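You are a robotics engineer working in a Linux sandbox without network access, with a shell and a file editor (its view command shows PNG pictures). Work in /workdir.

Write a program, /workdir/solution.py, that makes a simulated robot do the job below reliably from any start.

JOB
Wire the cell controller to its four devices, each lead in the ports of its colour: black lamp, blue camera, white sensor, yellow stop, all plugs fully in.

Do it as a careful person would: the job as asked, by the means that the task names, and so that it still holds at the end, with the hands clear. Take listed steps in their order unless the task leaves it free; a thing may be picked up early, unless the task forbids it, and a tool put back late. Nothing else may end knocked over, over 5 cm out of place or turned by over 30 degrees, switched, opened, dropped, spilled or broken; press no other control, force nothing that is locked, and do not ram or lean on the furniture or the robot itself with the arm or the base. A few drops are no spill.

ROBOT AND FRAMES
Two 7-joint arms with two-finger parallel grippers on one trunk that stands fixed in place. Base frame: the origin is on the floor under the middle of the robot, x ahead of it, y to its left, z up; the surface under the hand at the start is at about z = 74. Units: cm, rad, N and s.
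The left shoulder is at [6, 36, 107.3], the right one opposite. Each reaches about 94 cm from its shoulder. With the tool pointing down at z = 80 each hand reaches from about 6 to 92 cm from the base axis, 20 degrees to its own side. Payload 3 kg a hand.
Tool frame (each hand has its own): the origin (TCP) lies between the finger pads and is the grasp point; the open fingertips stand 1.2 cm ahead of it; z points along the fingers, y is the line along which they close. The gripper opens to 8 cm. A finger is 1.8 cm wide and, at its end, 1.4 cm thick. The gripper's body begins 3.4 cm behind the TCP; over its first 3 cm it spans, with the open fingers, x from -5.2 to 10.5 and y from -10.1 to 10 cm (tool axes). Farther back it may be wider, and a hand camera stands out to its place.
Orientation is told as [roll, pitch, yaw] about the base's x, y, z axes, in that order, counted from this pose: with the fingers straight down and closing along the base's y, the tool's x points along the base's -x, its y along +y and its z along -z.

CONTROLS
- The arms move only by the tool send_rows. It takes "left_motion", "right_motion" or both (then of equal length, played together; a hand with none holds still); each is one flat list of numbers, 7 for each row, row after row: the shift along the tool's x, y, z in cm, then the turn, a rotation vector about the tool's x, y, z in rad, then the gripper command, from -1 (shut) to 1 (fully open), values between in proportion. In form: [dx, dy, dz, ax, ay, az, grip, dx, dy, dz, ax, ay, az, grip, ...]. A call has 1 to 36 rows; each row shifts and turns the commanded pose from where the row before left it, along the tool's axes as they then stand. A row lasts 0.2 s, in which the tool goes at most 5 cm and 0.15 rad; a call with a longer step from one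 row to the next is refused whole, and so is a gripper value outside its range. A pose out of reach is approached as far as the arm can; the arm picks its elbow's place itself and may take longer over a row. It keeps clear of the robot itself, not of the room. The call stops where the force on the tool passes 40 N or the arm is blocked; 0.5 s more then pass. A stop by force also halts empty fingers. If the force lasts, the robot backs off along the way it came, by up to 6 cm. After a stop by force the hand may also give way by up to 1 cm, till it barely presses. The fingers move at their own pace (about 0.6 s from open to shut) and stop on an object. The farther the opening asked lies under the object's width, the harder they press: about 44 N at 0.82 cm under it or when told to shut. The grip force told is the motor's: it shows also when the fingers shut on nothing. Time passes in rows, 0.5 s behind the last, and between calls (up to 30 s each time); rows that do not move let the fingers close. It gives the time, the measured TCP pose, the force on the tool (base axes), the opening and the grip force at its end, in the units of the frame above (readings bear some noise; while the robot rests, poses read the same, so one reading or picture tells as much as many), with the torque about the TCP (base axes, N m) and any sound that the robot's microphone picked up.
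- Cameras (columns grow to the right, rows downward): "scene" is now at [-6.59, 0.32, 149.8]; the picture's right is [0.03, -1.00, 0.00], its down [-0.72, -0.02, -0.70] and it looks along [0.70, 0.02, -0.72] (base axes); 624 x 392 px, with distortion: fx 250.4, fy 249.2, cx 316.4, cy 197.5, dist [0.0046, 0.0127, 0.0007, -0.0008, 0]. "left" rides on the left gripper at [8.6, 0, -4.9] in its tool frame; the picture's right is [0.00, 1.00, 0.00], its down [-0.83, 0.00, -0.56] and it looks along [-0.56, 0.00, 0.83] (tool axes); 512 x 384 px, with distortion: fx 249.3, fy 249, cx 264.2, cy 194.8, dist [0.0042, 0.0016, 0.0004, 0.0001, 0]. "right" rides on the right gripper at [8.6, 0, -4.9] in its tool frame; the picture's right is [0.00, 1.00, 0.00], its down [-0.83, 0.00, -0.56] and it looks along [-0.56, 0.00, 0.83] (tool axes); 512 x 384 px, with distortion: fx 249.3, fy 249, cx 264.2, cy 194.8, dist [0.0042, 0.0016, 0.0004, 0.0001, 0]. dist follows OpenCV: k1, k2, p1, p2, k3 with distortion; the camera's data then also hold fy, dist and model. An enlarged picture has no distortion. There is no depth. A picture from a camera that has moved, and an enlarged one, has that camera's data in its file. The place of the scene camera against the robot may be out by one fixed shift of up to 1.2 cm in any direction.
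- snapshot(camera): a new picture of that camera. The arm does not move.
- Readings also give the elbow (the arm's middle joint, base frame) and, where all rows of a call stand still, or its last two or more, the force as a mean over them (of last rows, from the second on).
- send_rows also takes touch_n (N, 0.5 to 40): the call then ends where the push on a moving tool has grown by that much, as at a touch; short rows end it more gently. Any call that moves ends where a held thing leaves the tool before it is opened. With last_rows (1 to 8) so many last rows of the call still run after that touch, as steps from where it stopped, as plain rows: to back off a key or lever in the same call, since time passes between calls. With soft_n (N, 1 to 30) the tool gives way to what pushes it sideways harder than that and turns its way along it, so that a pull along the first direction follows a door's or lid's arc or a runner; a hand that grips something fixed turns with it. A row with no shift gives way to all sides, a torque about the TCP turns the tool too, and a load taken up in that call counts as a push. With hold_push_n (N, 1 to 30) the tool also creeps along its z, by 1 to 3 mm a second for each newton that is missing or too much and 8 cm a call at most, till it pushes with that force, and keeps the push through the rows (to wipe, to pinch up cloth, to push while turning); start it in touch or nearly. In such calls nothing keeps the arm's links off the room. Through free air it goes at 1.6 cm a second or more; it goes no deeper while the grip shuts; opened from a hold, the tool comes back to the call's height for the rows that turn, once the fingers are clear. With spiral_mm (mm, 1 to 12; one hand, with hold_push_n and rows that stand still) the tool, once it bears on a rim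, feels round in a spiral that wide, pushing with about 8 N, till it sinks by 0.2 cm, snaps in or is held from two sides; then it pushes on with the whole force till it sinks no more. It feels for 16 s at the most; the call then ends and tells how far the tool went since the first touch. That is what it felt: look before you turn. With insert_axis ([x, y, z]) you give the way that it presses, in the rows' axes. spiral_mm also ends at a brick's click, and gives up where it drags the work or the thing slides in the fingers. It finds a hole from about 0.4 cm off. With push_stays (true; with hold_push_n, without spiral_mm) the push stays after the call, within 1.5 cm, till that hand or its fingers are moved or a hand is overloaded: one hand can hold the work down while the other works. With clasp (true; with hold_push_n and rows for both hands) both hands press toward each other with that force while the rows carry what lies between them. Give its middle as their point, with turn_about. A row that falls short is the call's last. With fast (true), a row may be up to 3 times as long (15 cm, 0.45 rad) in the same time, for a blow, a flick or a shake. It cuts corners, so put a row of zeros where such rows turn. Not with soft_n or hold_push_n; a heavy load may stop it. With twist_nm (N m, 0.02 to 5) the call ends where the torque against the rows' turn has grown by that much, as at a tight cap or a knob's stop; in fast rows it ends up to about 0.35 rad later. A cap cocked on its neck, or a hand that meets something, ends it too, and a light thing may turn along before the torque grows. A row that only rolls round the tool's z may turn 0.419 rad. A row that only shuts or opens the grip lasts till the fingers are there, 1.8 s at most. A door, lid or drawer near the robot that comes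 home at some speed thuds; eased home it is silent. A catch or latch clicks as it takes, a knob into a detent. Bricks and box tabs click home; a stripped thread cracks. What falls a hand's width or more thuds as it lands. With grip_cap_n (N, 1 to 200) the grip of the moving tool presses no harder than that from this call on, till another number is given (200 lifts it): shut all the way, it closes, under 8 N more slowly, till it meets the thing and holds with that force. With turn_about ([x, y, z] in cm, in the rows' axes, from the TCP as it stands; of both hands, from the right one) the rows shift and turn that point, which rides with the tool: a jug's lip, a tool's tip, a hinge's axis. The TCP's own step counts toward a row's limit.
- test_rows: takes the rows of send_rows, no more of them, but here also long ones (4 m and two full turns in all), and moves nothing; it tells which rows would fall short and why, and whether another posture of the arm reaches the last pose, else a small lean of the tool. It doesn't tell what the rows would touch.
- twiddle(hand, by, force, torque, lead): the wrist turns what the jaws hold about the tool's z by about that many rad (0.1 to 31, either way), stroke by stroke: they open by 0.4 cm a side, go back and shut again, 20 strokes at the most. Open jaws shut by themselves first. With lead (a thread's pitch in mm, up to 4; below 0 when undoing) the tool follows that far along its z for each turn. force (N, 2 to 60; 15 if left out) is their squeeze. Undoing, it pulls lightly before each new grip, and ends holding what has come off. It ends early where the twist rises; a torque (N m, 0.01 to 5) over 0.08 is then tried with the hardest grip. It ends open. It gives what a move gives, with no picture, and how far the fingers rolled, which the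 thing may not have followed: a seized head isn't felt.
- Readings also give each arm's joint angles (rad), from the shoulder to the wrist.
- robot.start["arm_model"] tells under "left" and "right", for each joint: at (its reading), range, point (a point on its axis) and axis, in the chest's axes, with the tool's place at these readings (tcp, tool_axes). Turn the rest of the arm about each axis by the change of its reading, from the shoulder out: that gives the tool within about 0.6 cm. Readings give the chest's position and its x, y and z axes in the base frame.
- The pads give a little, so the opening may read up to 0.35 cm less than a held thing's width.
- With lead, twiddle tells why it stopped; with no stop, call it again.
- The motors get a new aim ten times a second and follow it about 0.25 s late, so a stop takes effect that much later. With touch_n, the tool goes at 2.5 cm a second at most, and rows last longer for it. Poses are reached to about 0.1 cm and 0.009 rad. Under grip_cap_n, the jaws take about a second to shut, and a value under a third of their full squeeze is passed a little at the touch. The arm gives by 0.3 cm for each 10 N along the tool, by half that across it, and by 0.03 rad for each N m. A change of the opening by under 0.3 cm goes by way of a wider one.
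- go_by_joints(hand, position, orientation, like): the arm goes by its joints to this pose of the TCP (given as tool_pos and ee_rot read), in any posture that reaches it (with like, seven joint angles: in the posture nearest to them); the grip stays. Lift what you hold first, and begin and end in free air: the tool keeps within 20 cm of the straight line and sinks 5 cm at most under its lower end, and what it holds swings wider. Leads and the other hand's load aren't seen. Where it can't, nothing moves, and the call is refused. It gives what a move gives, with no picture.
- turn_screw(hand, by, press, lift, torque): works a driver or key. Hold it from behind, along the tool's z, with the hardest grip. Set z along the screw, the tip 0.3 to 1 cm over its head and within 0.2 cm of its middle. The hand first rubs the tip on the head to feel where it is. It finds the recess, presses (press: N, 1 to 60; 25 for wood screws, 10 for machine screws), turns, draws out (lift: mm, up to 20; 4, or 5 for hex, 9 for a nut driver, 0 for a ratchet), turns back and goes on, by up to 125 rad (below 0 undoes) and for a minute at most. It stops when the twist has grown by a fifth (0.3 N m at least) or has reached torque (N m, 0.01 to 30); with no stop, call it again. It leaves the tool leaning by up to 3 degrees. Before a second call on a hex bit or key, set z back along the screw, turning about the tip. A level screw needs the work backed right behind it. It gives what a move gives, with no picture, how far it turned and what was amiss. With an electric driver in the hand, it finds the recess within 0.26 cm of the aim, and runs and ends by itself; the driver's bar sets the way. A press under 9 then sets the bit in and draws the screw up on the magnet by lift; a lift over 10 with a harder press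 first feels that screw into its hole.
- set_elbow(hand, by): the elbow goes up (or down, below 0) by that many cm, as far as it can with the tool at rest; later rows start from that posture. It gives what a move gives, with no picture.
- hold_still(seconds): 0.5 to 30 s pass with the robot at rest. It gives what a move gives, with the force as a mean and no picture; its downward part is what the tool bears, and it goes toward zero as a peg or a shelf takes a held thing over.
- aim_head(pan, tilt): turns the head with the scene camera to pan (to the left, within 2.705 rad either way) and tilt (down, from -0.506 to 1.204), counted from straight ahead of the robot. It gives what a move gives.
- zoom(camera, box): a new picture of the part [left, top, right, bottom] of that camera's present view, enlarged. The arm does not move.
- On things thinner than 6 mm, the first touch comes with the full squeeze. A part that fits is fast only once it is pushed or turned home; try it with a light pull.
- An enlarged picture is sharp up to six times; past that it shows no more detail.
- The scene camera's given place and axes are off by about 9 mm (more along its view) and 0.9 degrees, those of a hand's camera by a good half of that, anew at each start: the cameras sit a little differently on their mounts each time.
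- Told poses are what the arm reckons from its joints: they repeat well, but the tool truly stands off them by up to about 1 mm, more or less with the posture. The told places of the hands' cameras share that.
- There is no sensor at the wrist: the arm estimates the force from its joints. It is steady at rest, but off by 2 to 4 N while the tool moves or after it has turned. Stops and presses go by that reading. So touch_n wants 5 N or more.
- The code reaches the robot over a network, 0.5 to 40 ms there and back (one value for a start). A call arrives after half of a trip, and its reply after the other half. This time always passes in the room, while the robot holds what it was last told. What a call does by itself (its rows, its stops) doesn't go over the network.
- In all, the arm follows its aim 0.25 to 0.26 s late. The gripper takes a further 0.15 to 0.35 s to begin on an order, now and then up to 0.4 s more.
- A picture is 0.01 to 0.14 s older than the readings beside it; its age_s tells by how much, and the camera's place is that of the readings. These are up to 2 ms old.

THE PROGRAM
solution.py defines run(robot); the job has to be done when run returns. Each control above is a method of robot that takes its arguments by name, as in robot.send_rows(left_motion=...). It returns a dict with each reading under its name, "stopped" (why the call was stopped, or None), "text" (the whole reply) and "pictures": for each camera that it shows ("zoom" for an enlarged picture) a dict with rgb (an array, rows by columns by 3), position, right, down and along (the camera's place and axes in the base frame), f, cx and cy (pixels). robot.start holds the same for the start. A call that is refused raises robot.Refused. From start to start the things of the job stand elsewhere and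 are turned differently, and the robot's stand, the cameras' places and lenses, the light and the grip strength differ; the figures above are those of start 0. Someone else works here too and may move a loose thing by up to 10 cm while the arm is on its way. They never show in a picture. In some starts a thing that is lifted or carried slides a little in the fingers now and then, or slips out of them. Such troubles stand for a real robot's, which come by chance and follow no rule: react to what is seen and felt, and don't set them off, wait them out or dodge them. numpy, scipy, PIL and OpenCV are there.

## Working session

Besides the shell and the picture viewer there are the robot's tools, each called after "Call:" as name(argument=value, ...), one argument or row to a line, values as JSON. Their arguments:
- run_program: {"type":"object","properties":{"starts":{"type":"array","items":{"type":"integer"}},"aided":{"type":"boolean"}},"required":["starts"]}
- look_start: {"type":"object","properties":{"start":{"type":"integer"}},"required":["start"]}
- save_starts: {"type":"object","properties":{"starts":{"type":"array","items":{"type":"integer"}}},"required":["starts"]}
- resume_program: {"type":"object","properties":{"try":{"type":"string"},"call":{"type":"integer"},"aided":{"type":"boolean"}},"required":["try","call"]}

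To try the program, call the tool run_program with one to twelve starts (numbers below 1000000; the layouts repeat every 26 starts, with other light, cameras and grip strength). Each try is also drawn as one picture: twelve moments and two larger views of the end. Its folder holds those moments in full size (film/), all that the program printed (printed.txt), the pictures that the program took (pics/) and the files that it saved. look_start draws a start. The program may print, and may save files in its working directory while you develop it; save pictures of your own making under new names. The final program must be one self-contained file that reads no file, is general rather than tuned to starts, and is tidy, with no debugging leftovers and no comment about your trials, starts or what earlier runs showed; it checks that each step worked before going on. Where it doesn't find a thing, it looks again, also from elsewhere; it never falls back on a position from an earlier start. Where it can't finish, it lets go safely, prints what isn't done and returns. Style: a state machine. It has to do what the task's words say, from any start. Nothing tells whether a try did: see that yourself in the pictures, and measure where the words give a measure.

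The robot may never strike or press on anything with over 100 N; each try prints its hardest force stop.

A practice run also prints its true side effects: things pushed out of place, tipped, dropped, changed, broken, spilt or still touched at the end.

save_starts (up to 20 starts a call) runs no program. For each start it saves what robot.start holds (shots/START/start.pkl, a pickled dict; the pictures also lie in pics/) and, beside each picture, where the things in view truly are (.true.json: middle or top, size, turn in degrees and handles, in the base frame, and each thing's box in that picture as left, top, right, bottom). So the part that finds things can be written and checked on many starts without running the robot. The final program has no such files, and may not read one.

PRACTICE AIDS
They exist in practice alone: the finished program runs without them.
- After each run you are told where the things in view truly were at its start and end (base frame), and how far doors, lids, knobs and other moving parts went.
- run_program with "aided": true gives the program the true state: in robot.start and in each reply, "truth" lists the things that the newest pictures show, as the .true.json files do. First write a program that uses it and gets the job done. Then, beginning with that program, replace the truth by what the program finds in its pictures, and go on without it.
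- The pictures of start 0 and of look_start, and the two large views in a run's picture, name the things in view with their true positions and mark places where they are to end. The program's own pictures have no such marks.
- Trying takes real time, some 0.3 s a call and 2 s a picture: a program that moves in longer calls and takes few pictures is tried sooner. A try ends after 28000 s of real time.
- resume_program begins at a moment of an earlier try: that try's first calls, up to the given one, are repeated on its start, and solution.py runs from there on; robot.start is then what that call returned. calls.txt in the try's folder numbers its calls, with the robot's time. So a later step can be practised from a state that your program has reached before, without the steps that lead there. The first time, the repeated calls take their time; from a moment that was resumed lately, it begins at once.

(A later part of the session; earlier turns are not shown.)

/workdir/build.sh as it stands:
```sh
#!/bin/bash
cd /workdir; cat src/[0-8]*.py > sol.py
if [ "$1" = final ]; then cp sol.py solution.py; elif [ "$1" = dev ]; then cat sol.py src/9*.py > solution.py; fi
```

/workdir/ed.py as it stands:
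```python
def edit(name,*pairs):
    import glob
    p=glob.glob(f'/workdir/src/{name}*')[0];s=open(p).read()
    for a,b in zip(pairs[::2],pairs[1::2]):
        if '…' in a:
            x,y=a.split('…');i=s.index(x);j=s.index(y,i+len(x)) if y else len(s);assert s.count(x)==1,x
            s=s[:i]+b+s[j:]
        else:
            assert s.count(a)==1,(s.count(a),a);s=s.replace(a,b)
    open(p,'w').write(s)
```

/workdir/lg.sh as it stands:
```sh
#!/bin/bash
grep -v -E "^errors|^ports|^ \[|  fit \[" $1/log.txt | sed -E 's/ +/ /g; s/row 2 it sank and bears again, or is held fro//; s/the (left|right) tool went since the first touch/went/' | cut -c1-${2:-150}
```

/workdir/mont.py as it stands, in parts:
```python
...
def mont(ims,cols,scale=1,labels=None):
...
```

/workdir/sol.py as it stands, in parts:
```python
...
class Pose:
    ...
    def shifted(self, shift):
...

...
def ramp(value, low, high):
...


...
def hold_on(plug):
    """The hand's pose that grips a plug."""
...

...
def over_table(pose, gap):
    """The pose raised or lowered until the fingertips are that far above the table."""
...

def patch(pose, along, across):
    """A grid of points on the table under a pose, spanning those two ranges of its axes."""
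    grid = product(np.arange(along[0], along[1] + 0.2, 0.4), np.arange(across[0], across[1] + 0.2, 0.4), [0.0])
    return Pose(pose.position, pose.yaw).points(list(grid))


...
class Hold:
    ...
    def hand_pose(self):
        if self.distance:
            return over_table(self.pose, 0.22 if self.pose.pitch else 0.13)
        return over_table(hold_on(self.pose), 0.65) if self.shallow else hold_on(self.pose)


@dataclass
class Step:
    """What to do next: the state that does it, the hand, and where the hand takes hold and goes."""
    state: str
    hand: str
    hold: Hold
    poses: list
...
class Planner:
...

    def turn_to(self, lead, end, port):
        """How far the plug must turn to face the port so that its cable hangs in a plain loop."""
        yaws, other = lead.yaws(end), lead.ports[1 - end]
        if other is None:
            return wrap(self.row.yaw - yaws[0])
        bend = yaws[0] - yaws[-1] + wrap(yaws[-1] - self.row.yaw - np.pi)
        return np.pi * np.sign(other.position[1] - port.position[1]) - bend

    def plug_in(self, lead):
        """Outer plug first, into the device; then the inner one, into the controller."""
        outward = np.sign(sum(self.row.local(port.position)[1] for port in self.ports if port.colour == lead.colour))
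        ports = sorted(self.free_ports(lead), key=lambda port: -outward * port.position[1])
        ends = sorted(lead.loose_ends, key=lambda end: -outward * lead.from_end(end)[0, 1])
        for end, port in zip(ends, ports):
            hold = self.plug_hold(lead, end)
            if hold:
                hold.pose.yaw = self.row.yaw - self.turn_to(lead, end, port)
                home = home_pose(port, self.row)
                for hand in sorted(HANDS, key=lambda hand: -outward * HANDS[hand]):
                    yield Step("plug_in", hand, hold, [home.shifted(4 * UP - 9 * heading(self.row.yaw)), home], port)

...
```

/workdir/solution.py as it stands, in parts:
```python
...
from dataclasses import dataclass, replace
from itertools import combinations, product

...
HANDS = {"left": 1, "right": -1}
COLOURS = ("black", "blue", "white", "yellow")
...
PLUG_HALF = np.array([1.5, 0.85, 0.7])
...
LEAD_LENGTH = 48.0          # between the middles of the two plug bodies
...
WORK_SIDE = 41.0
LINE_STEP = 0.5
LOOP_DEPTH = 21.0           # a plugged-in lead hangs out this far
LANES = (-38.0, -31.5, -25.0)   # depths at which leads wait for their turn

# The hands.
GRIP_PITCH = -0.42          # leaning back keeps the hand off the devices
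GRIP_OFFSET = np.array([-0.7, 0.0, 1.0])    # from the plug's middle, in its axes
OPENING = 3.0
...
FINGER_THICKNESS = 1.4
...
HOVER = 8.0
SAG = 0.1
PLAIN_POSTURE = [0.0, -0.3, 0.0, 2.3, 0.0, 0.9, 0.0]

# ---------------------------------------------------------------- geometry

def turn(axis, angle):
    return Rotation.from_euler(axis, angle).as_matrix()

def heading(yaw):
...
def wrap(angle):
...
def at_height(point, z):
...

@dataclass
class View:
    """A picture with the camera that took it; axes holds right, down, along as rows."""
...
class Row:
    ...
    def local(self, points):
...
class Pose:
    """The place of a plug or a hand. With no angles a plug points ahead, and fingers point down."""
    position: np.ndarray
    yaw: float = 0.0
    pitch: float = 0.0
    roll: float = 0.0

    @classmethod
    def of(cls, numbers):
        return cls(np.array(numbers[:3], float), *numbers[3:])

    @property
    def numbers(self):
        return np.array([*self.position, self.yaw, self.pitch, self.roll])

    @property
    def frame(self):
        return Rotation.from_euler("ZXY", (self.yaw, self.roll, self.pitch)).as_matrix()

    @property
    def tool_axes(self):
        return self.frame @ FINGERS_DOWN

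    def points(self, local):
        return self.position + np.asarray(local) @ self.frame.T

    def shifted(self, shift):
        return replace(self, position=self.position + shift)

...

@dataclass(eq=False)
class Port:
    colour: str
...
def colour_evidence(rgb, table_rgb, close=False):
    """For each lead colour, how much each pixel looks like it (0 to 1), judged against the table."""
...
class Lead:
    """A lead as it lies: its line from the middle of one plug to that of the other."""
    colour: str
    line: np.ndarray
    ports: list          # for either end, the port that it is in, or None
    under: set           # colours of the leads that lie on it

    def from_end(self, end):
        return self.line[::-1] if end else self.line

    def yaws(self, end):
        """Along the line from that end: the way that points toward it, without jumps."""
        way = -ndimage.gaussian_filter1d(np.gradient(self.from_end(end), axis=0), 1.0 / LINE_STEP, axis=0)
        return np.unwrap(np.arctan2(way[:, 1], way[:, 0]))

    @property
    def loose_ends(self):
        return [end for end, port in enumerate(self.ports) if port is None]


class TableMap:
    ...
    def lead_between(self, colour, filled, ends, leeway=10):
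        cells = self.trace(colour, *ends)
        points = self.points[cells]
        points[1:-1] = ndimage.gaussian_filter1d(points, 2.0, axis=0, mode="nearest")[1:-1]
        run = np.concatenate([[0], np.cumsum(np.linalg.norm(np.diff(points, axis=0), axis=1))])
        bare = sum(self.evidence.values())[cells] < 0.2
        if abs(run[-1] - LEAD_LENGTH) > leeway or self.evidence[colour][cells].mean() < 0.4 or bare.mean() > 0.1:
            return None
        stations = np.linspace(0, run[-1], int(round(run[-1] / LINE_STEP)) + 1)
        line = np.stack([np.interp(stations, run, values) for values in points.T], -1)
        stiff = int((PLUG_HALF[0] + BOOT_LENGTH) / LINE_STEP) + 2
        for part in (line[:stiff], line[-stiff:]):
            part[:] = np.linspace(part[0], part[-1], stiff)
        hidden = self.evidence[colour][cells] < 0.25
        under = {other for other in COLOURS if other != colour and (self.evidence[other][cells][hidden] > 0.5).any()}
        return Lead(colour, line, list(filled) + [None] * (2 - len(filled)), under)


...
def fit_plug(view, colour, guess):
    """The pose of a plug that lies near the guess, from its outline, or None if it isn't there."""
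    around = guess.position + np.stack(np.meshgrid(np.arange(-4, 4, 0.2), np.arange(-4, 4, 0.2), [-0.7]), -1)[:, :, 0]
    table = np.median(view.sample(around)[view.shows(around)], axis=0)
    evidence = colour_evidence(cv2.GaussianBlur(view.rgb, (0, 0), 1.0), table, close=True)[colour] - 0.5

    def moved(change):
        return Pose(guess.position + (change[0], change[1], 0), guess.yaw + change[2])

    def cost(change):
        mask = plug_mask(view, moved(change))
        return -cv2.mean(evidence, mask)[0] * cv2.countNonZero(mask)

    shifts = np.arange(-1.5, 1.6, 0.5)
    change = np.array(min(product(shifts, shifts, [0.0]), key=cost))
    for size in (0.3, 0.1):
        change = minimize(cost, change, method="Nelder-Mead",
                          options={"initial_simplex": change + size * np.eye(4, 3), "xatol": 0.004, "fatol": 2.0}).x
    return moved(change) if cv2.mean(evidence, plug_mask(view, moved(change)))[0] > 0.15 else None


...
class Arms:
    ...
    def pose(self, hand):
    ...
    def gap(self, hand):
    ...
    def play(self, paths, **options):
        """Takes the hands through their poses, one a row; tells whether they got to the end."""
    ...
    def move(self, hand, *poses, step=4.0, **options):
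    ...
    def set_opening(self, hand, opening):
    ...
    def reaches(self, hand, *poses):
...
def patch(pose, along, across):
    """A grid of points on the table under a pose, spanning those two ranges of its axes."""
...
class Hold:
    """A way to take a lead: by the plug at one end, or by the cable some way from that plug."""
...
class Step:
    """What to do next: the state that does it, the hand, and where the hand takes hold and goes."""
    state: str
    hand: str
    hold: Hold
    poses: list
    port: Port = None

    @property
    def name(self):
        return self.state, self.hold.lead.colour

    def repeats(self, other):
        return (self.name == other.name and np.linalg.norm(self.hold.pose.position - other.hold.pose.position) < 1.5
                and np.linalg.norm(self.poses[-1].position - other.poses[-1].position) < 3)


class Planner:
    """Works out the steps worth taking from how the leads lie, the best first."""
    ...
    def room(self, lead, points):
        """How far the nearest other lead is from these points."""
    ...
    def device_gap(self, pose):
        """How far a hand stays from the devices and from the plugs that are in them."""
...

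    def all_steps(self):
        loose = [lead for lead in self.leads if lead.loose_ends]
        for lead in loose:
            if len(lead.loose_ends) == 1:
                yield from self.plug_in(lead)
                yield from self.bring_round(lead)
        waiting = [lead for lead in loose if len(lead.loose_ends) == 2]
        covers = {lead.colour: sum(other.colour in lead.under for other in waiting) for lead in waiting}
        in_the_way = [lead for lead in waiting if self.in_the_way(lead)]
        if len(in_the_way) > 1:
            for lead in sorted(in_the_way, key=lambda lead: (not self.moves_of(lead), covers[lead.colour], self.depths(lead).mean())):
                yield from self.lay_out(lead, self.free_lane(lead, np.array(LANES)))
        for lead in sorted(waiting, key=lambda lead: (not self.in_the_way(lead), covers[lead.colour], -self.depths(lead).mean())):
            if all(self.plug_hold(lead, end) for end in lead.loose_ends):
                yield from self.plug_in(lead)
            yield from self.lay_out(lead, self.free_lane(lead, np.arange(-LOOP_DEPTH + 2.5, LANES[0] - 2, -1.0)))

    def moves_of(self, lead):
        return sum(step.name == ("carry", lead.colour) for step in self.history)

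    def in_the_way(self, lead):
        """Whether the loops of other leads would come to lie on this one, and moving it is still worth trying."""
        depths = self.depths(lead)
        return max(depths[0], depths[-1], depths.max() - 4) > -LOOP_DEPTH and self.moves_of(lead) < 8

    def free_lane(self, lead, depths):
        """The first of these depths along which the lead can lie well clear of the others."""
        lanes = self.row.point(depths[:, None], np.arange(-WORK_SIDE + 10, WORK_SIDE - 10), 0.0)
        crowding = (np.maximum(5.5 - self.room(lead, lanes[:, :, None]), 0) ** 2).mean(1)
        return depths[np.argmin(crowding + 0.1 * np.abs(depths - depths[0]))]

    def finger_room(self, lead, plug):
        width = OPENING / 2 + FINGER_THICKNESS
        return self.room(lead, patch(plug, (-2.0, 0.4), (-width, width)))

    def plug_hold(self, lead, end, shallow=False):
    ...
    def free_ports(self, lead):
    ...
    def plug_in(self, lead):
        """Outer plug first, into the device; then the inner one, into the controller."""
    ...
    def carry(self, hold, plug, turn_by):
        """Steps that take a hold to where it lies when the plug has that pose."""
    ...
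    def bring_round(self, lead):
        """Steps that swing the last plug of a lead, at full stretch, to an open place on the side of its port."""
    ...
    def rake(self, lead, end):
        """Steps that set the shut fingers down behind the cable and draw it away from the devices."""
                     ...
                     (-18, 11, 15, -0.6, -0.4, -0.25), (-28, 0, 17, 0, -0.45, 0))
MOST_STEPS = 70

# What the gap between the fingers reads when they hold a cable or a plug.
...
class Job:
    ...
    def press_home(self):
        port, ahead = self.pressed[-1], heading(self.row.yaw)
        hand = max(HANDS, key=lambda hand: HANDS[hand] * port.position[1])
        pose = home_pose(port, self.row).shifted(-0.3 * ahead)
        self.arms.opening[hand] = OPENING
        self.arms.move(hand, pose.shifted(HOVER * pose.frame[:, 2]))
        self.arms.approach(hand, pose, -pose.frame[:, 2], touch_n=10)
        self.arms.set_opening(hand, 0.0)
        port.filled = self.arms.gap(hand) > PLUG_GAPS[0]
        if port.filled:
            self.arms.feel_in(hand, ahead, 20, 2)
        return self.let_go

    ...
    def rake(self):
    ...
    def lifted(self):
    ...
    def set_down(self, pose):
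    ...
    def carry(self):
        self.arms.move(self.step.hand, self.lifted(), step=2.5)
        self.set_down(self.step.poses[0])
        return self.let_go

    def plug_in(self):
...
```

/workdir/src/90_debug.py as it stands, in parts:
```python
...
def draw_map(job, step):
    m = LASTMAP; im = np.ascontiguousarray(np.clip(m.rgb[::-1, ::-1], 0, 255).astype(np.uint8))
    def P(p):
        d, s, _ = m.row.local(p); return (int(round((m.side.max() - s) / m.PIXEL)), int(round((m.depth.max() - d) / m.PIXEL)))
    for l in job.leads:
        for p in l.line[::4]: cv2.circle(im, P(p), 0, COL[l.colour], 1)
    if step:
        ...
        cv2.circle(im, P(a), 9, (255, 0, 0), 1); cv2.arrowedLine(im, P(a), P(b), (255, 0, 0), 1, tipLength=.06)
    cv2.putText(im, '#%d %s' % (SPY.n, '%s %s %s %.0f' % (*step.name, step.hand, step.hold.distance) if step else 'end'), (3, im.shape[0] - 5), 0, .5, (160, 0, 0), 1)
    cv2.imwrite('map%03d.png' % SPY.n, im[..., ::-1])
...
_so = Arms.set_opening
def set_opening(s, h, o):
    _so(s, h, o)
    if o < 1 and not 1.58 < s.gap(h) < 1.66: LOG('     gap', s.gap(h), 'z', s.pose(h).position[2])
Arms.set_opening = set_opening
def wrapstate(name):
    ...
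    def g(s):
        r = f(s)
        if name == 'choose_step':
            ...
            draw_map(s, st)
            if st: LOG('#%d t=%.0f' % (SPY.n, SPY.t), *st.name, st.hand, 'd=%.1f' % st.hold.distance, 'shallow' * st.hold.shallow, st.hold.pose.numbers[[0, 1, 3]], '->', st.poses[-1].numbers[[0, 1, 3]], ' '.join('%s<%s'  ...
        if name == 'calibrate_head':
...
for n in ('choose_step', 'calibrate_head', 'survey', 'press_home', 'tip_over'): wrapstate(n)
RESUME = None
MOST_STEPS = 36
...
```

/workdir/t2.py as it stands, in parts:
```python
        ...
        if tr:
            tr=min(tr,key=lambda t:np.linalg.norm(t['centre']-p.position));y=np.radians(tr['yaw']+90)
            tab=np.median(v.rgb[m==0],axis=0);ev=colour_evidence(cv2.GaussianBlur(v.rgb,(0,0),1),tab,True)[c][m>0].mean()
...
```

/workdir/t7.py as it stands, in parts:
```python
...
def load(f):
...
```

```bash
cd /workdir && cat > e4.py <<'EOF'
from ed import edit
edit('30','    under: set           # colours of the leads that lie on it','    hidden: dict         # for each other colour, the points at which that shows instead',
'''        under = {other for…        return Lead(''','''        places = {other: points[hidden & (self.evidence[other][cells] > 0.5)] for other in COLOURS if other != colour}
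''','(2 - len(filled)), under)','(2 - len(filled)), places)',
'''    @property
    def loose_ends''','''    def lies_under(self, other):
        return other is not self and (cKDTree(other.line).query(self.hidden[other.colour])[0] < 1.2).any()

    @property
    def loose_ends''','@dataclass\nclass Lead','@dataclass(eq=False)\nclass Lead')
edit('40','''    evidence = colour_evidence(cv2.GaussianBlur(view.rgb, (0, 0), 1.0), table, close=True)[colour] - 0.5
''','''    likeness = colour_evidence(cv2.GaussianBlur(view.rgb, (0, 0), 1.0), table, close=True)
    others = np.max([value for name, value in likeness.items() if name != colour], axis=0)
    evidence = likeness[colour] - 0.5 + 0.4 * others * (1 - likeness[colour])
''')
edit('50','''    def set_opening(self, hand, opening):…    def reaches(''','''    def set_opening(self, hand, opening, **options):
        self.opening[hand] = opening
        self.play({hand: [self.aim[hand]] * 3}, **options)

    def grip_plug(self, hand):
        """Meets the plug gently, so that it doesn't shoot out, and then holds it hard."""
        for force in (10, 200):
            self.set_opening(hand, 0.0, grip_cap_n=force)
        return PLUG_GAPS[0] < self.gap(hand) < PLUG_GAPS[1]

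    def grip_cable(self, hand):
        self.set_opening(hand, 0.2)
        return CABLE_GAPS[0] < self.gap(hand) < CABLE_GAPS[1]

''')
edit('70','''

# What the gap…

class Job''','\n','''        self.arms.set_opening(hand, 0.0)
        port.filled = self.arms.gap(hand) > PLUG_GAPS[0]
''','''        port.filled = self.arms.grip_plug(hand)
''','''        self.arms.set_opening(hand, 0.2 if hold.distance else 0.0)…            self.arms.set_opening(hand, OPENING)''','''        self.step.begun = self.arms.grip_cable(hand) if hold.distance else self.arms.grip_plug(hand)
        if not self.step.begun:
''','''        self.arms.move(self.step.hand, self.lifted(), step=2.5)
        self.set_down(self.step.poses[0])''','''        *way, goal = self.step.poses
        self.arms.move(self.step.hand, self.lifted(), *way, step=2.0)
        self.set_down(goal)''')
edit('00','SAG = 0.1\n','SAG = 0.13\n','0.9, 0.0]','''0.9, 0.0]

# What the gap between the fingers reads when they hold a cable or a plug.
CABLE_GAPS = (0.25, 0.7)
PLUG_GAPS = (1.15, 1.8)
ON_EDGE_GAP = 1.47''')
edit('60','''    port: Port = None
…class Planner''','''    port: Port = None
    begun: bool = False

    def repeats(self, other):
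        """Whether it starts like an earlier step that got no hold there, or is that step all over again."""
        same_hold = (self.hold.lead.colour == other.hold.lead.colour
                     and np.linalg.norm(self.hold.pose.position - other.hold.pose.position) < 2.5)
        same_way = len(self.poses) == len(other.poses) and np.linalg.norm(self.poses[-1].position - other.poses[-1].position) < 3
        return same_hold and (same_way or not other.begun)


''','''    def all_steps(self):…    def finger_room(''','''    def all_steps(self):
        """A lead that is half in is finished; of the others, all but one go to wait in lanes before that one is begun."""
        waiting = [lead for lead in self.leads if len(lead.loose_ends) == 2]
        covers = {lead: sum(map(lead.lies_under, self.leads)) for lead in waiting}
        movable = [lead for lead in waiting if self.moves_of(lead) < MOST_MOVES]
        for lead in self.leads:
            if len(lead.loose_ends) == 1:
                for other in filter(lead.lies_under, movable):
                    yield from self.lay_out(other, self.free_lane(other, LANES))
                yield from self.plug_in(lead)
                yield from self.bring_round(lead)
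        astray = [lead for lead in movable if not any(self.in_lane(lead, lane) for lane in LANES)]
        if len(astray) > 1:
            for lead in sorted(astray, key=lambda lead: (covers[lead], not self.moves_of(lead), self.depths(lead).mean())):
                yield from self.lay_out(lead, self.free_lane(lead, LANES))
        for lead in sorted(waiting, key=lambda lead: (lead not in astray, covers[lead], -self.depths(lead).mean())):
            tidying = self.lay_out(lead, self.free_lane(lead, np.arange(-LOOP_DEPTH + 2.5, LANES[0] - 2, -1.0)))
            ready = not covers[lead] and all(self.plug_hold(lead, end) for end in lead.loose_ends)
            yield from chain(self.plug_in(lead), tidying) if ready or lead not in movable else chain(tidying, self.plug_in(lead))

    def moves_of(self, lead):
        return sum(step.state == "carry" and step.begun and step.hold.lead.colour == lead.colour for step in self.history)

    def in_lane(self, lead, lane):
        off = np.abs(self.depths(lead) - lane)
        return max(off[0], off[-1], off.max() - 2.5) < LANE_LEEWAY

    def free_lane(self, lead, depths):
        """The first of these depths along which the lead can lie well clear of the others."""
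        depths = np.array(depths)
        lanes = self.row.point(depths[:, None], np.arange(-WORK_SIDE + 10, WORK_SIDE - 10), 0.0)
        crowding = (np.maximum(5.5 - self.room(lead, lanes[:, :, None]), 0) ** 2).mean(1)
        return depths[np.argmin(crowding + 0.1 * np.abs(depths - depths[0]))]

''','''    def carry(self, hold, plug, turn_by):…    def bring_round(''','''    def carry(self, hold, plug, turn_by=None, by_way_of=()):
        """Steps that take a hold to where it lies when the plug has that pose."""
        if turn_by is None:
            turn_by = wrap(plug.yaw - hold.pose.yaw)
        for hand in sorted(HANDS, key=lambda hand: -HANDS[hand] * (hold.pose.position[1] + plug.position[1])):
            for yaw in sorted({hold.pose.yaw, wrap(hold.pose.yaw + 1.2 * HANDS[hand]) - 1.2 * HANDS[hand]}, key=abs):
                start = replace(hold, pose=replace(hold.pose, yaw=yaw))
                goal = replace(hold, pose=Pose(plug.position - hold.distance * heading(plug.yaw), yaw + turn_by))
                yield Step("carry", hand, start, [*(Pose(point, yaw + turn_by, -0.7) for point in by_way_of), goal.hand_pose])

    def lay_out(self, lead, lane):
        """Steps that bring the lead nearer to lying stretched along the lane at that depth."""
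        places = [self.row.local(lead.from_end(end)[0]) for end in (0, 1)]
        ways = (1, -1) if places[0][1] > places[1][1] else (-1, 1)
        if any(map(lead.lies_under, self.leads)):
            yield from self.draw_out(lead, lane, ways)
        astray = [end for end in (0, 1) if abs(places[end][0] - lane) > LANE_LEEWAY or not self.plug_hold(lead, end)]
        ends = sorted(astray, key=lambda end: -places[end][0]) or sorted((0, 1), key=lambda end: abs(places[end][1]))
        for hold in self.holds(lead, *ends):
            way = ways[hold.end]
            if len(astray) == 2:
                side = np.clip(way * places[hold.end][1], LEAD_LENGTH / 2 - 4, LEAD_LENGTH / 2 + 10)
            else:
                side = np.clip(way * places[1 - hold.end][1] + LEAD_LENGTH + 1.5, LEAD_LENGTH / 2 - 8, WORK_SIDE - 4)
            for yaw in (1.5, 1.15):
                yield from self.carry(hold, Pose(self.row.point(lane, way * side, PLUG_HALF[2]), self.row.yaw + way * yaw))
        for end in reversed(ends):
            yield from self.rake(lead, end)

    def draw_out(self, lead, lane, ways):
        """Steps that pull a lead up and out from under others by one end, and trail it down along the lane."""
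        for hold in self.holds(lead, 0, 1):
            way = ways[hold.end]
            plug = Pose(self.row.point(lane, way * (WORK_SIDE - 4), PLUG_HALF[2]), self.row.yaw + way * 1.5)
            for height, side in ((LEAD_LENGTH + 6, -7), (LEAD_LENGTH + 2, 3), (LEAD_LENGTH - 6, 12)):
                top = self.row.point(lane, way * side, height - hold.distance)
                above = at_height((2 * hold.pose.position + top) / 3, top[2] - 4)
                yield from self.carry(hold, plug, by_way_of=[above, top])

''','''    def holds(self, lead, end):…    def free_ports(''','''    def cable_hold(self, lead, end):
        width = OPENING / 2 + FINGER_THICKNESS
        for index, (point, yaw) in enumerate(zip(lead.from_end(end), lead.yaws(end))):
            hold = Hold(lead, end, index * LINE_STEP, Pose(point, wrap(yaw)))
            if (4 <= hold.distance <= 18 and self.device_gap(hold.hand_pose) > 0.7
                    and self.room(lead, patch(hold.pose, (-1.2, 1.2), (-width, width))) > 0):
                return hold
        return None

    def holds(self, lead, *ends):
        """The ways to take those ends of the lead, the best first."""
        holds = [hold for end in ends for hold in (self.plug_hold(lead, end) or self.plug_hold(lead, end, shallow=True),
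                                                   self.cable_hold(lead, end)) if hold]
        return sorted(holds, key=lambda hold: 10 if hold.shallow else hold.distance)

''')
edit('00','from itertools import combinations','from itertools import chain, combinations','\n# The hands.','LANE_LEEWAY = 2.2\n\n# How long to keep trying: steps in all, and moves of one lead.\nMOST_STEPS = 80\nMOST_MOVES = 10\n\n# The hands.')
edit('70','MOST_STEPS = 70\n','')
edit('90',"*step.name, step.hand","step.state, step.hold.lead.colour, step.hand","*st.name, st.hand","st.state + '^' * (len(st.poses) > 2), st.hold.lead.colour, st.hand",
"''.join(c[2] for c in l.under)) for l in s.leads if l.under and l.loose_ends)","''.join(c.colour[2] for c in s.leads if l.lies_under(c))) for l in s.leads if any(map(l.lies_under, s.leads)) and l.loose_ends)",
"    _so(s, h, o)\n    if o < 1 and not 1.58 < s.gap(h) < 1.66:","    _so(s, h, o, **k)\n    if o < 1 and k.get('grip_cap_n') != 10 and not (1.56 < s.gap(h) < 1.69 or .33 < s.gap(h) < .45 and o):","def set_opening(s, h, o):","def set_opening(s, h, o, **k):")
EOF
python3 e4.py && ./build.sh dev && python3 t2.py runs/014_start46 | cut -c1-120 | tail -22
cat > rs.py <<'EOF'
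import sys,pickle,glob,re,os
run,call,steps=sys.argv[1],int(sys.argv[2]),sys.argv[3]
os.system('./build.sh dev')
d=pickle.load(open('runs/%s/%03d_state.pkl'%(run,call),'rb'))
R=dict(errors={k:v.tolist() for k,v in d['errors'].items()},ports=[dict(p,position=p['position'].tolist(),filled=bool(p['filled'])) for p in d['ports']])
s=open('solution.py').read().replace('RESUME = None','RESUME = %r'%R)
s=re.sub(r'MOST_STEPS = \d+\ndef run','MOST_STEPS = %s\ndef run'%steps,s);open('solution.py','w').write(s)
EOF
ls runs/014_start46/*state.pkl | head -8
```

```text
runs/014_start46/136_hover.pkl black [-0.02   0.038  0.     0.01   0.559]
runs/014_start46/144_hover.pkl black [-0.04   0.008  0.    -0.004  0.565]
runs/014_start46/160_hover.pkl black [-0.141 -0.008  0.    -0.024  0.614]
runs/014_start46/168_hover.pkl black [-0.132  0.007  0.    -0.024  0.615]
runs/014_start46/288_hover.pkl black None
runs/014_start46/304_hover.pkl black None
runs/014_start46/320_hover.pkl black None
runs/014_start46/336_hover.pkl black None
runs/014_start46/387_hover.pkl black None
runs/014_start46/403_hover.pkl black None
runs/014_start46/419_hover.pkl black None
runs/014_start46/435_hover.pkl black None
runs/014_start46/509_hover.pkl black None
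runs/014_start46/518_hover.pkl black None
runs/014_start46/532_hover.pkl black None
white 3 [ 0.017  0.043 -0.067 -0.012  0.931] [0.118 0.048 0.094 0.005 0.061]
blue 1 [-0.246 -0.028  0.     0.009  0.905] [0. 0. 0. 0. 0.]
black 10 [-0.127  0.026 -0.01  -0.006  0.79 ] [0.065 0.062 0.03  0.02  0.165]
runs/014_start46/020_state.pkl
runs/014_start46/034_state.pkl
runs/014_start46/050_state.pkl
runs/014_start46/066_state.pkl
runs/014_start46/074_state.pkl
runs/014_start46/090_state.pkl
runs/014_start46/102_state.pkl
runs/014_start46/117_state.pkl
```

View /workdir/v/a.png

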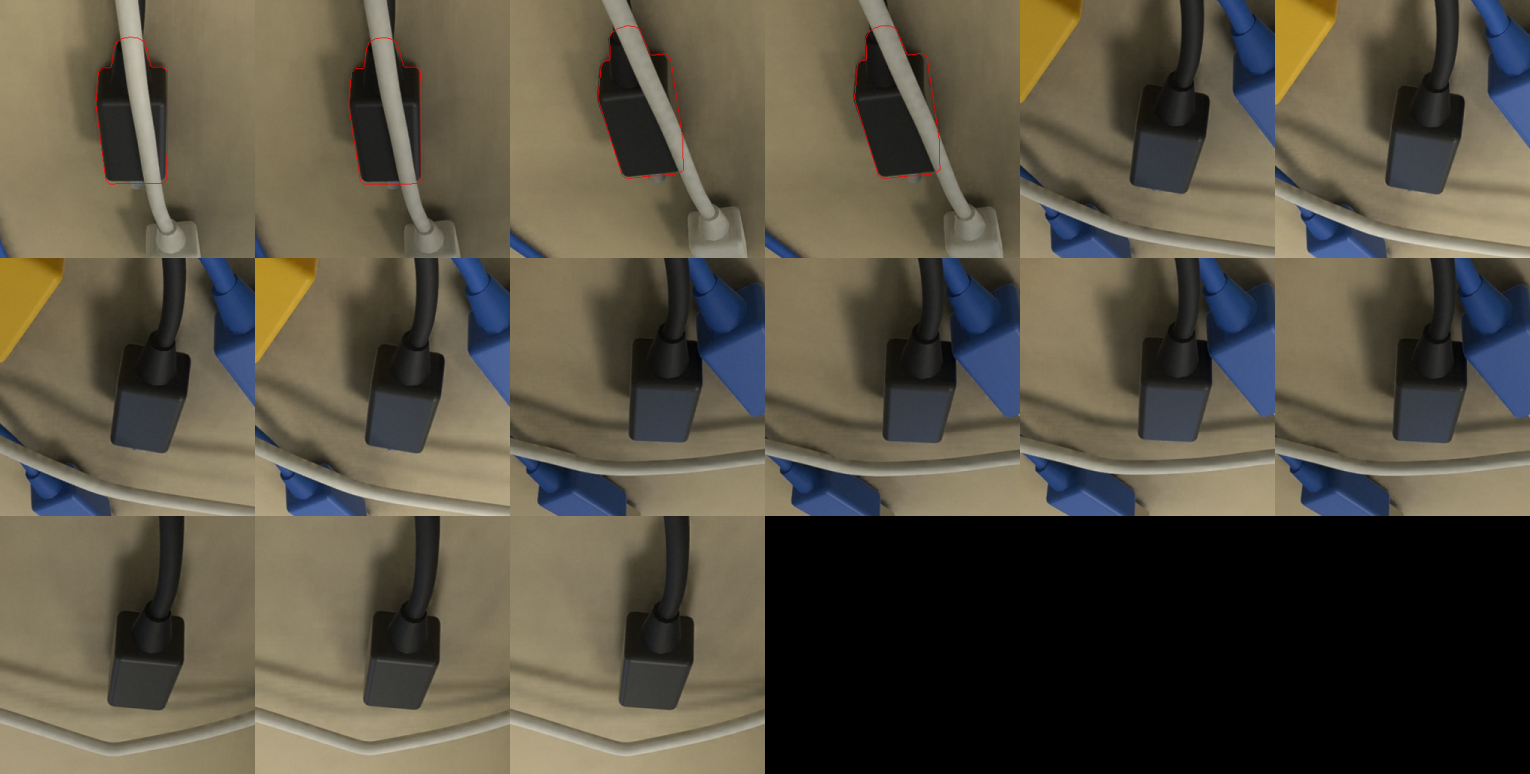

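```bash
cd /workdir && cat > e5.py <<'EOF'
from ed import edit
edit('30','''    shade, pale = (0.35…def table_colour''','''    beside = cv2.dilate(coolness, np.ones((3, 3), np.uint8))
    if close:
        white = ramp(coolness, 0.03, 0.14) * ramp(red, -0.75, -0.5)
        black = ramp(3 * coolness - red, 0.95, 1.35) * ramp(red, -0.3, -0.5)
    else:
        white = ramp(coolness, 0.08, 0.24) * ramp(red, -0.4, -0.15)
        black = ramp(coolness - red, 0.5, 0.9) * ramp(blue, -0.2, -0.45)
    return {"blue": ramp(coolness, 0.5, 1.0) * ramp(blue, -0.9, -0.6),
            "yellow": ramp(coolness, -0.25, -0.9) * ramp(red, -1.1, -0.8),
            "white": white * ramp(beside, 0.9, 0.7),
            "black": black * ramp(np.abs(coolness), 1.0, 0.75)}


''')
EOF
python3 e5.py && ./build.sh dev && python3 t2.py runs/01[0-4]* | grep -v "start46.*black \[" | cut -c1-120 | tail -22; python3 rs.py 014_start46 66 3
```

```text
runs/011_start1/067_hover.pkl black [-0.223  0.23  -0.1    1.661  0.839]
runs/011_start1/082_hover.pkl black [ 0.079 -0.115 -0.1   -1.133  0.819]
runs/011_start1/277_hover.pkl black [-0.108  0.204 -0.1   -0.572  0.82 ]
runs/011_start1/294_hover.pkl black [-0.068  0.239 -0.1    1.688  0.839]
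runs/011_start13/337_hover.pkl white [ 0.169  0.114 -0.3    0.008  0.792]
runs/011_start13/345_hover.pkl white [ 0.243  0.07  -0.3    0.009  0.799]
runs/011_start13/353_hover.pkl white [ 0.207 -0.103 -0.3    0.027  0.724]
runs/011_start13/361_hover.pkl white [ 0.215 -0.085 -0.3    0.02   0.723]
runs/014_start31/054_hover.pkl black [-0.31  -0.06   0.    -0.001  0.889]
runs/014_start31/313_hover.pkl yellow [-0.578 -0.072  0.    -0.032  0.905]
runs/014_start45/242_hover.pkl black [ 0.366  0.034 -0.4    0.02   0.965]
runs/014_start45/357_hover.pkl blue [ 0.55   0.123 -0.6    0.038  0.976]
blue 47 [-0.062  0.034 -0.026  0.002  0.931] [0.149 0.094 0.098 0.014 0.013]
black 71 [-0.057  0.059 -0.061  0.017  0.897] [0.128 0.092 0.116 0.319 0.084]
yellow 41 [-0.127  0.053  0.    -0.     0.937] [0.114 0.094 0.    0.011 0.029]
white 51 [ 0.031  0.032 -0.033  0.003  0.942] [0.141 0.098 0.086 0.008 0.06 ]
```

Call:
resume_program(
  try="014_start46",
  call=66,
  aided=true,
)

```text
start 46: the program ran to its end; ended at 160 s after 46 calls; force stops 1, the hardest at 40 N; side effects: none; picture: runs/021_start46/film.png
truly, at the start (base frame, cm): yellow lead middle [49.8, 5.8, 74.3]; yellow plug middle [48.0, 30.7, 74.7], turned 4.0 degrees; yellow plug middle [51.3, -19.1, 74.7], turned -176.0 degrees; blue lead middle [69.6, 10.7, 74.3]; blue plug middle [67.5, 34.7, 74.7], turned 5.0 degrees; blue plug middle [71.9, -13.4, 74.7], turned -175.0 degrees; black lead middle [68.4, -7.2, 74.3]; black plug middle [62.8, 16.1, 74.7], turned 13.0 degrees; black plug middle [73.8, -30.6, 74.7], turned -167.0 degrees; white lead middle [67.4, -1.0, 74.3]; white plug middle [69.6, 22.8, 74.7], turned -5.0 degrees; white plug middle [65.5, -24.9, 74.7], turned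 175.0 degrees
truly, at the end (base frame, cm): yellow lead middle [49.5, 5.8, 74.3]; yellow plug middle [48.7, 30.8, 74.7], turned -4.0 degrees; yellow plug middle [51.3, -19.2, 74.7], turned -172.0 degrees; blue lead middle [45.1, 8.1, 74.4]; blue plug middle [45.4, 32.3, 74.7], turned 0.0 degrees; blue plug middle [45.2, -16.0, 74.8], turned -179.0 degrees; black lead middle [45.5, -8.7, 74.6]; black plug middle [39.5, 11.8, 74.7], turned -4.0 degrees; black plug middle [62.8, -22.0, 74.7], turned -119.0 degrees; white lead middle [40.1, -5.8, 74.7]; white plug middle [38.8, 18.0, 74.9], turned 2.0 degrees; white plug middle [39.2, -29.5, 74.7], turned 163.0 degrees; palm cover middle [57.0, -52.9, 74.4], turned -2.0 degrees; thumb nut middle [67.5, -51.5, 74.7], turned 90.0 degrees; gripper palm middle [55.7, -65.0, 76.0], turned -87.0 degrees; thumb nut middle [73.7, -51.5, 74.7], turned 90.0 degrees
Not done: these plugs are not in their ports: white, white, yellow, yellow, blue, blue, black, black
steps 3 setbacks 0
```

```bash
cd /workdir && cat > last.sh <<'EOF'
#!/bin/bash
d=$(ls -d runs/*_start$1 | tail -1); ./lg.sh $d 140; python3 mont.py v/a.png ${2:-4} ${3:-0.7} $d/map*.png
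EOF
chmod +x last.sh; ./last.sh 46
```

```text
#7 t=96 rake blue left d=4.0 [69.81 30.69 -0. ] -> [61.04 30.7 -0. ] K<W W<K Y<K 
#15 t=108 carry blue left d=0.0 [59.45 34.26 1.85] -> [45.5 33.38 1.5 ] K<W W<K Y<K 
#32 t=136 carry blue right d=4.0 [67.07 -2.03 -0.76] -> [ 45.19 -11.93 -1.5 ] K<W W<K Y<KB 
!! Not done: these plugs are not in their ports: white, white, yellow, yellow, blue, blue, black, black.
```

View /workdir/v/a.png

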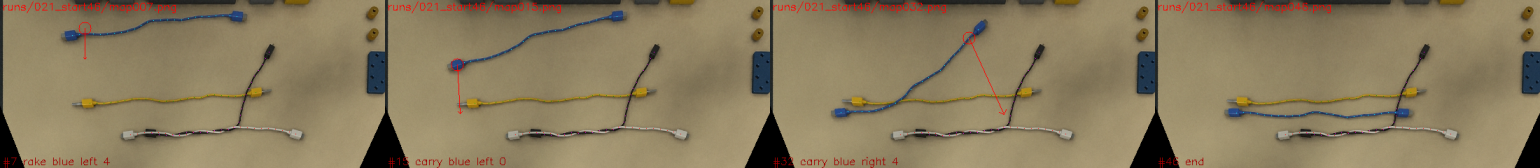

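```bash
cd /workdir && python3 - <<'EOF'
from ed import edit
edit('60','(covers[lead], not self.moves_of(lead), self.depths(lead).mean())','(sum(map(lead.lies_under, astray)), self.depths(lead).min())')
EOF
python3 rs.py 014_start46 66 3
```

```text
(no output)
```

Call:
resume_program(
  try="014_start46",
  call=66,
  aided=true,
)

```text
start 46: the program ran to its end; ended at 174 s after 49 calls; force stops 0; side effects: none; picture: runs/022_start46/film.png
truly, at the start (base frame, cm): yellow lead middle [49.8, 5.8, 74.3]; yellow plug middle [48.0, 30.7, 74.7], turned 4.0 degrees; yellow plug middle [51.3, -19.1, 74.7], turned -176.0 degrees; blue lead middle [69.6, 10.7, 74.3]; blue plug middle [67.5, 34.7, 74.7], turned 5.0 degrees; blue plug middle [71.9, -13.4, 74.7], turned -175.0 degrees; black lead middle [68.4, -7.2, 74.3]; black plug middle [62.8, 16.1, 74.7], turned 13.0 degrees; black plug middle [73.8, -30.6, 74.7], turned -167.0 degrees; white lead middle [67.4, -1.0, 74.3]; white plug middle [69.6, 22.8, 74.7], turned -5.0 degrees; white plug middle [65.5, -24.9, 74.7], turned 175.0 degrees
truly, at the end (base frame, cm): yellow lead middle [49.9, 5.8, 74.3]; yellow plug middle [48.0, 30.8, 74.7], turned 4.0 degrees; yellow plug middle [51.3, -19.2, 74.7], turned -173.0 degrees; blue lead middle [49.2, 13.9, 74.5]; blue plug middle [38.8, 34.6, 74.7], turned 8.0 degrees; blue plug middle [66.4, -2.6, 74.7], turned -128.0 degrees; black lead middle [47.2, -13.8, 74.4]; black plug middle [38.2, 3.3, 75.2], turned 70.0 degrees; black plug middle [46.0, -37.2, 74.7], turned 178.0 degrees; white lead middle [49.5, 7.1, 74.7]; white plug middle [32.9, 5.3, 74.8], turned -66.0 degrees; white plug middle [45.8, 21.5, 75.0], turned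 -133.0 degrees; palm cover middle [57.0, -52.9, 74.4], turned -2.0 degrees; thumb nut middle [67.5, -51.5, 74.7], turned 90.0 degrees; gripper palm middle [55.7, -65.0, 76.0], turned -87.0 degrees; thumb nut middle [73.7, -51.5, 74.7], turned 90.0 degrees
Not done: these plugs are not in their ports: white, white, yellow, yellow, blue, blue, black, black
steps 3 setbacks 0
```

```bash
cd /workdir && ./last.sh 46
```

```text
 no reach right hand: row 7 (row 7: the arm is stretched; short by 1.0 cm and 0.0 rad; another posture of the arm reaches t
#8 t=96 carry^ black left d=0.0 [ 62.96 -21.94 -0.48] -> [ 45.39 -36.22 -1.5 ] K<W W<K Y<K 
#25 t=132 rake blue left d=4.0 [69.82 30.69 -0. ] -> [61.04 30.7 -0. ] K<W W<K Y<W 
#33 t=144 carry blue left d=0.0 [59.65 34.26 1.82] -> [39. 33.39 1.5 ] K<W W<K Y<W 
!! Not done: these plugs are not in their ports: white, white, yellow, yellow, blue, blue, black, black.
```

View /workdir/v/a.png

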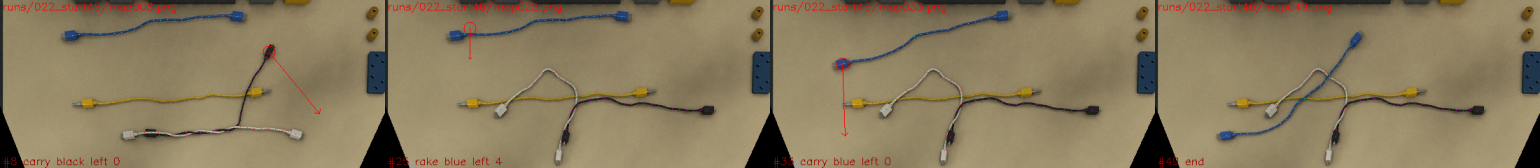

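```bash
cd /workdir && ls runs/022_start46/film; python3 mont.py v/a.png 3 0.6 $(ls runs/022_start46/film/*.png | head -6)
```

```text
00_95s.png
01_95s.png
02_102s.png
03_107s.png
04_116s.png
05_123s.png
06_132s.png
07_142s.png
08_150s.png
09_158s.png
10_168s.png
11_174s.png
```

View /workdir/v/a.png

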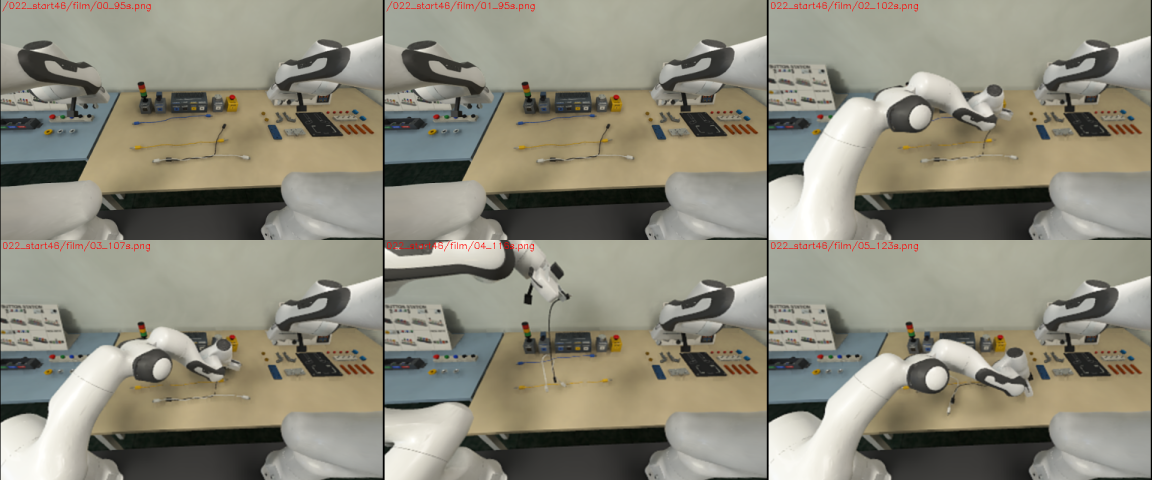

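```bash
cd /workdir && cat > e6.py <<'EOF'
from ed import edit
edit('60','''    def carry(self, hold, plug, turn_by=None, by_way_of=()):''','''    def carry(self, hold, plug, turn_by=None):''',
'''            for yaw in sorted({hold.pose.yaw, wrap(…    def lay_out(''','''            for yaw in sorted({hold.pose.yaw, handy_yaw(hand, hold.pose.yaw)}, key=abs):
                yield Step("carry", hand, hold.turned_to(yaw), [hold.moved_with(plug).turned_to(yaw + turn_by).hand_pose])

''','''        return over_table(hold_on(self.pose), 0.65) if self.shallow else hold_on(self.pose)
''','''        return over_table(hold_on(self.pose), 0.65) if self.shallow else hold_on(self.pose)

    def turned_to(self, yaw):
        return replace(self, pose=replace(self.pose, yaw=yaw))

    def moved_with(self, plug):
        """The same hold once the plug has that pose, with the cable straight behind it."""
        return replace(self, pose=plug.shifted(-self.distance * heading(plug.yaw)))
''','def patch(','''def handy_yaw(hand, yaw):
    """The same direction within the hand's range: a wrist turns farther inward than outward."""
    return wrap(yaw + 1.2 * HANDS[hand]) - 1.2 * HANDS[hand]


def patch(''','''        """Steps that pull a lead up and out…    def bring_round(''','''        """Steps that pull a lead up and out from under others by one end, and trail it down along the lane."""
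        holds = self.holds(lead, 0, 1)
        anchored = next((other for other in self.leads if other.ports[0] and lead.lies_under(other)), None)
        if anchored:
            ways = [-np.sign(self.row.local(anchored.line)[:, 1].mean())] * 2
            holds.sort(key=lambda hold: hold.end != lead.end_alongside(anchored))
        for hold in holds:
            way = ways[hold.end]
            plug = Pose(self.row.point(lane, way * (WORK_SIDE - 4), PLUG_HALF[2]), self.row.yaw + way * 1.5)
            above = self.row.point(-LOOP_DEPTH, self.row.local(hold.pose.position)[1] / 2, LEAD_LENGTH - 8 - hold.distance)
            away = [self.row.point(-30.0, way * (WORK_SIDE + 4), LEAD_LENGTH - hold.distance)] if anchored else []
            for hand, (height, side) in product(sorted(HANDS, key=lambda hand: -way * HANDS[hand]), ((4, -7), (0, 3))):
                start = hold.turned_to(handy_yaw(hand, hold.pose.yaw))
                top = self.row.point(lane, way * side, LEAD_LENGTH + height - hold.distance)
                poses = [Pose(above, start.pose.yaw / 2, -0.7), *(Pose(point, plug.yaw, -0.7) for point in (*away, top))]
                yield Step("carry", hand, start, [*poses, hold.moved_with(plug).hand_pose])

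''',"ways = [-np.sign(self.row.local(anchored.line)[:, 1].mean())] * 2","ways = [-self.outward(anchored)] * 2",
'''        outward = np.sign(sum(self.row.local(port.position)[1] for port in self.ports if port.colour == lead.colour))
''','''        outward = self.outward(lead)
''','''    def turn_to(self''','''    def outward(self, lead):
        """The side on which the lead's device stands."""
        return np.sign(sum(self.row.local(port.position)[1] for port in self.ports if port.colour == lead.colour))

    def turn_to(self''',
'''        astray = [lead for lead in movable if''','''        for lead, other in product(waiting, waiting):
            if lead.lies_under(other) and other.lies_under(lead) and self.moves_of(lead) >= 2:
                yield from self.plug_in(lead)       # the port will hold it while the other is pulled off it
        astray = [lead for lead in movable if''')
edit('30','''    @property
    def loose_ends''','''    def end_alongside(self, other):
        """The end that points the same way as the other lead's first end, where the two run together."""
        gaps, nearest = cKDTree(other.line).query(self.line)
        return int(np.cos(self.yaws(0) - other.yaws(0)[nearest])[gaps < 1.5].sum() < 0)

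    @property
    def loose_ends''')
EOF
python3 e6.py && python3 rs.py 014_start46 213 4
```

```text
(no output)
```

Call:
resume_program(
  try="014_start46",
  call=213,
  aided=true,
)

```text
start 46: the program ran to its end; ended at 414 s after 77 calls; force stops 0; side effects: none; picture: runs/023_start46/film.png
truly, at the start (base frame, cm): yellow lead middle [49.8, 5.8, 74.3]; yellow plug middle [48.0, 30.7, 74.7], turned 4.0 degrees; yellow plug middle [51.3, -19.1, 74.7], turned -176.0 degrees; blue lead middle [69.6, 10.7, 74.3]; blue plug middle [67.5, 34.7, 74.7], turned 5.0 degrees; blue plug middle [71.9, -13.4, 74.7], turned -175.0 degrees; black lead middle [68.4, -7.2, 74.3]; black plug middle [62.8, 16.1, 74.7], turned 13.0 degrees; black plug middle [73.8, -30.6, 74.7], turned -167.0 degrees; white lead middle [67.4, -1.0, 74.3]; white plug middle [69.6, 22.8, 74.7], turned -5.0 degrees; white plug middle [65.5, -24.9, 74.7], turned 175.0 degrees
truly, at the end (base frame, cm): yellow lead middle [54.2, 5.0, 74.3]; yellow plug middle [49.5, 28.4, 74.7], turned 27.0 degrees; yellow plug middle [51.1, -19.5, 74.7], turned 177.0 degrees; blue lead middle [34.3, -14.3, 74.4]; blue plug middle [40.0, 7.2, 74.7], turned -40.0 degrees; blue plug middle [38.7, -37.2, 74.9], turned -174.0 degrees; black lead middle [62.7, 12.9, 75.4]; black plug middle [75.5, 30.0, 78.0], turned -89.0 degrees; black plug middle [54.0, -9.3, 74.7], turned 157.0 degrees; white lead middle [60.1, 12.6, 74.9]; white plug middle [54.3, 5.6, 75.0], turned 155.0 degrees; white plug middle [52.7, -1.7, 74.9], turned 137.0 degrees; palm cover middle [57.0, -52.9, 74.4], turned -2.0 degrees; thumb nut middle [67.5, -51.5, 74.7], turned 90.0 degrees; gripper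 palm middle [55.7, -65.0, 76.0], turned -87.0 degrees; thumb nut middle [73.7, -51.5, 74.7], turned 90.0 degrees
take_hold: the right hand fell short
let_go: the right hand fell short
take_hold: the right hand fell short
let_go: the right hand fell short
take_hold: the white plug isn't where it was seen
Not done: these plugs are not in their ports: white, white, yellow, yellow, blue, blue, black.
steps 4 setbacks 5
```

```bash
cd /workdir && ./last.sh 46 3 0.9
```

```text
#7 t=299 carry^ blue right d=0.0 shallow [46.84 28.88 2. ] -> [ 38.89 -36.21 -1.5 ] K<BW B<KW W<K Y<BW 
 #12 miss [-0.01 0.02 0.84 0. 0. -0.01] [0.625, 1.063, 0.438, 1.408, -0.012, 0.518, -1.131] []
 #13 miss [-0.01 0.02 0.84 -0. 0. -0.01] [0.625, 1.063, 0.436, 1.408, -0.012, 0.518, -1.129] []
!! take_hold: the right hand fell short
 #15 miss [ 0.12 -0.13 -0.93 0. 0. 0.01] [0.524, 0.89, 0.485, 1.557, 0.012, 0.574, -1.148] []
 #16 miss [ 0.12 -0.03 -0.91 0. 0. 0.01] [0.525, 0.892, 0.483, 1.553, 0.012, 0.578, -1.147] []
!! let_go: the right hand fell short
#22 t=320 carry^ blue right d=0.0 shallow [46.84 28.88 1.97] -> [ 38.89 -36.21 -1.5 ] K<BW B<KW W<K Y<BW 
 #27 miss [ 0.05 0.04 0.86 -0. -0.01 -0.01] [0.571, 1.086, 0.503, 1.412, -0.11, 0.515, -1.086] []
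 #28 miss [ 0.05 0.04 0.86 -0. -0.01 -0.01] [0.571, 1.086, 0.501, 1.412, -0.11, 0.515, -1.086] []
!! take_hold: the right hand fell short
 #30 miss [ 0.02 -0.02 -0.89 0. 0. 0.02] [0.463, 0.916, 0.557, 1.56, -0.082, 0.572, -1.101] []
 #31 miss [ 0.01 -0.01 -0.88 0. 0. 0.01] [0.463, 0.916, 0.557, 1.56, -0.082, 0.572, -1.103] []
!! let_go: the right hand fell short
#37 t=341 carry^ blue right d=0.0 shallow [ 48.77 -15.32 4.23] -> [ 38.89 -36.21 -1.5 ] K<BW B<KW W<K Y<BW 
#63 t=395 carry^ white right d=0.0 shallow [66.03 21.25 1.26] -> [ 45.39 -36.22 -1.5 ] K<W W<K Y<W 
 fit None moved None 0.1s
!! take_hold: the white plug isn't where it was seen
!! Not done: these plugs are not in their ports: white, white, yellow, yellow, blue, blue, black.
```

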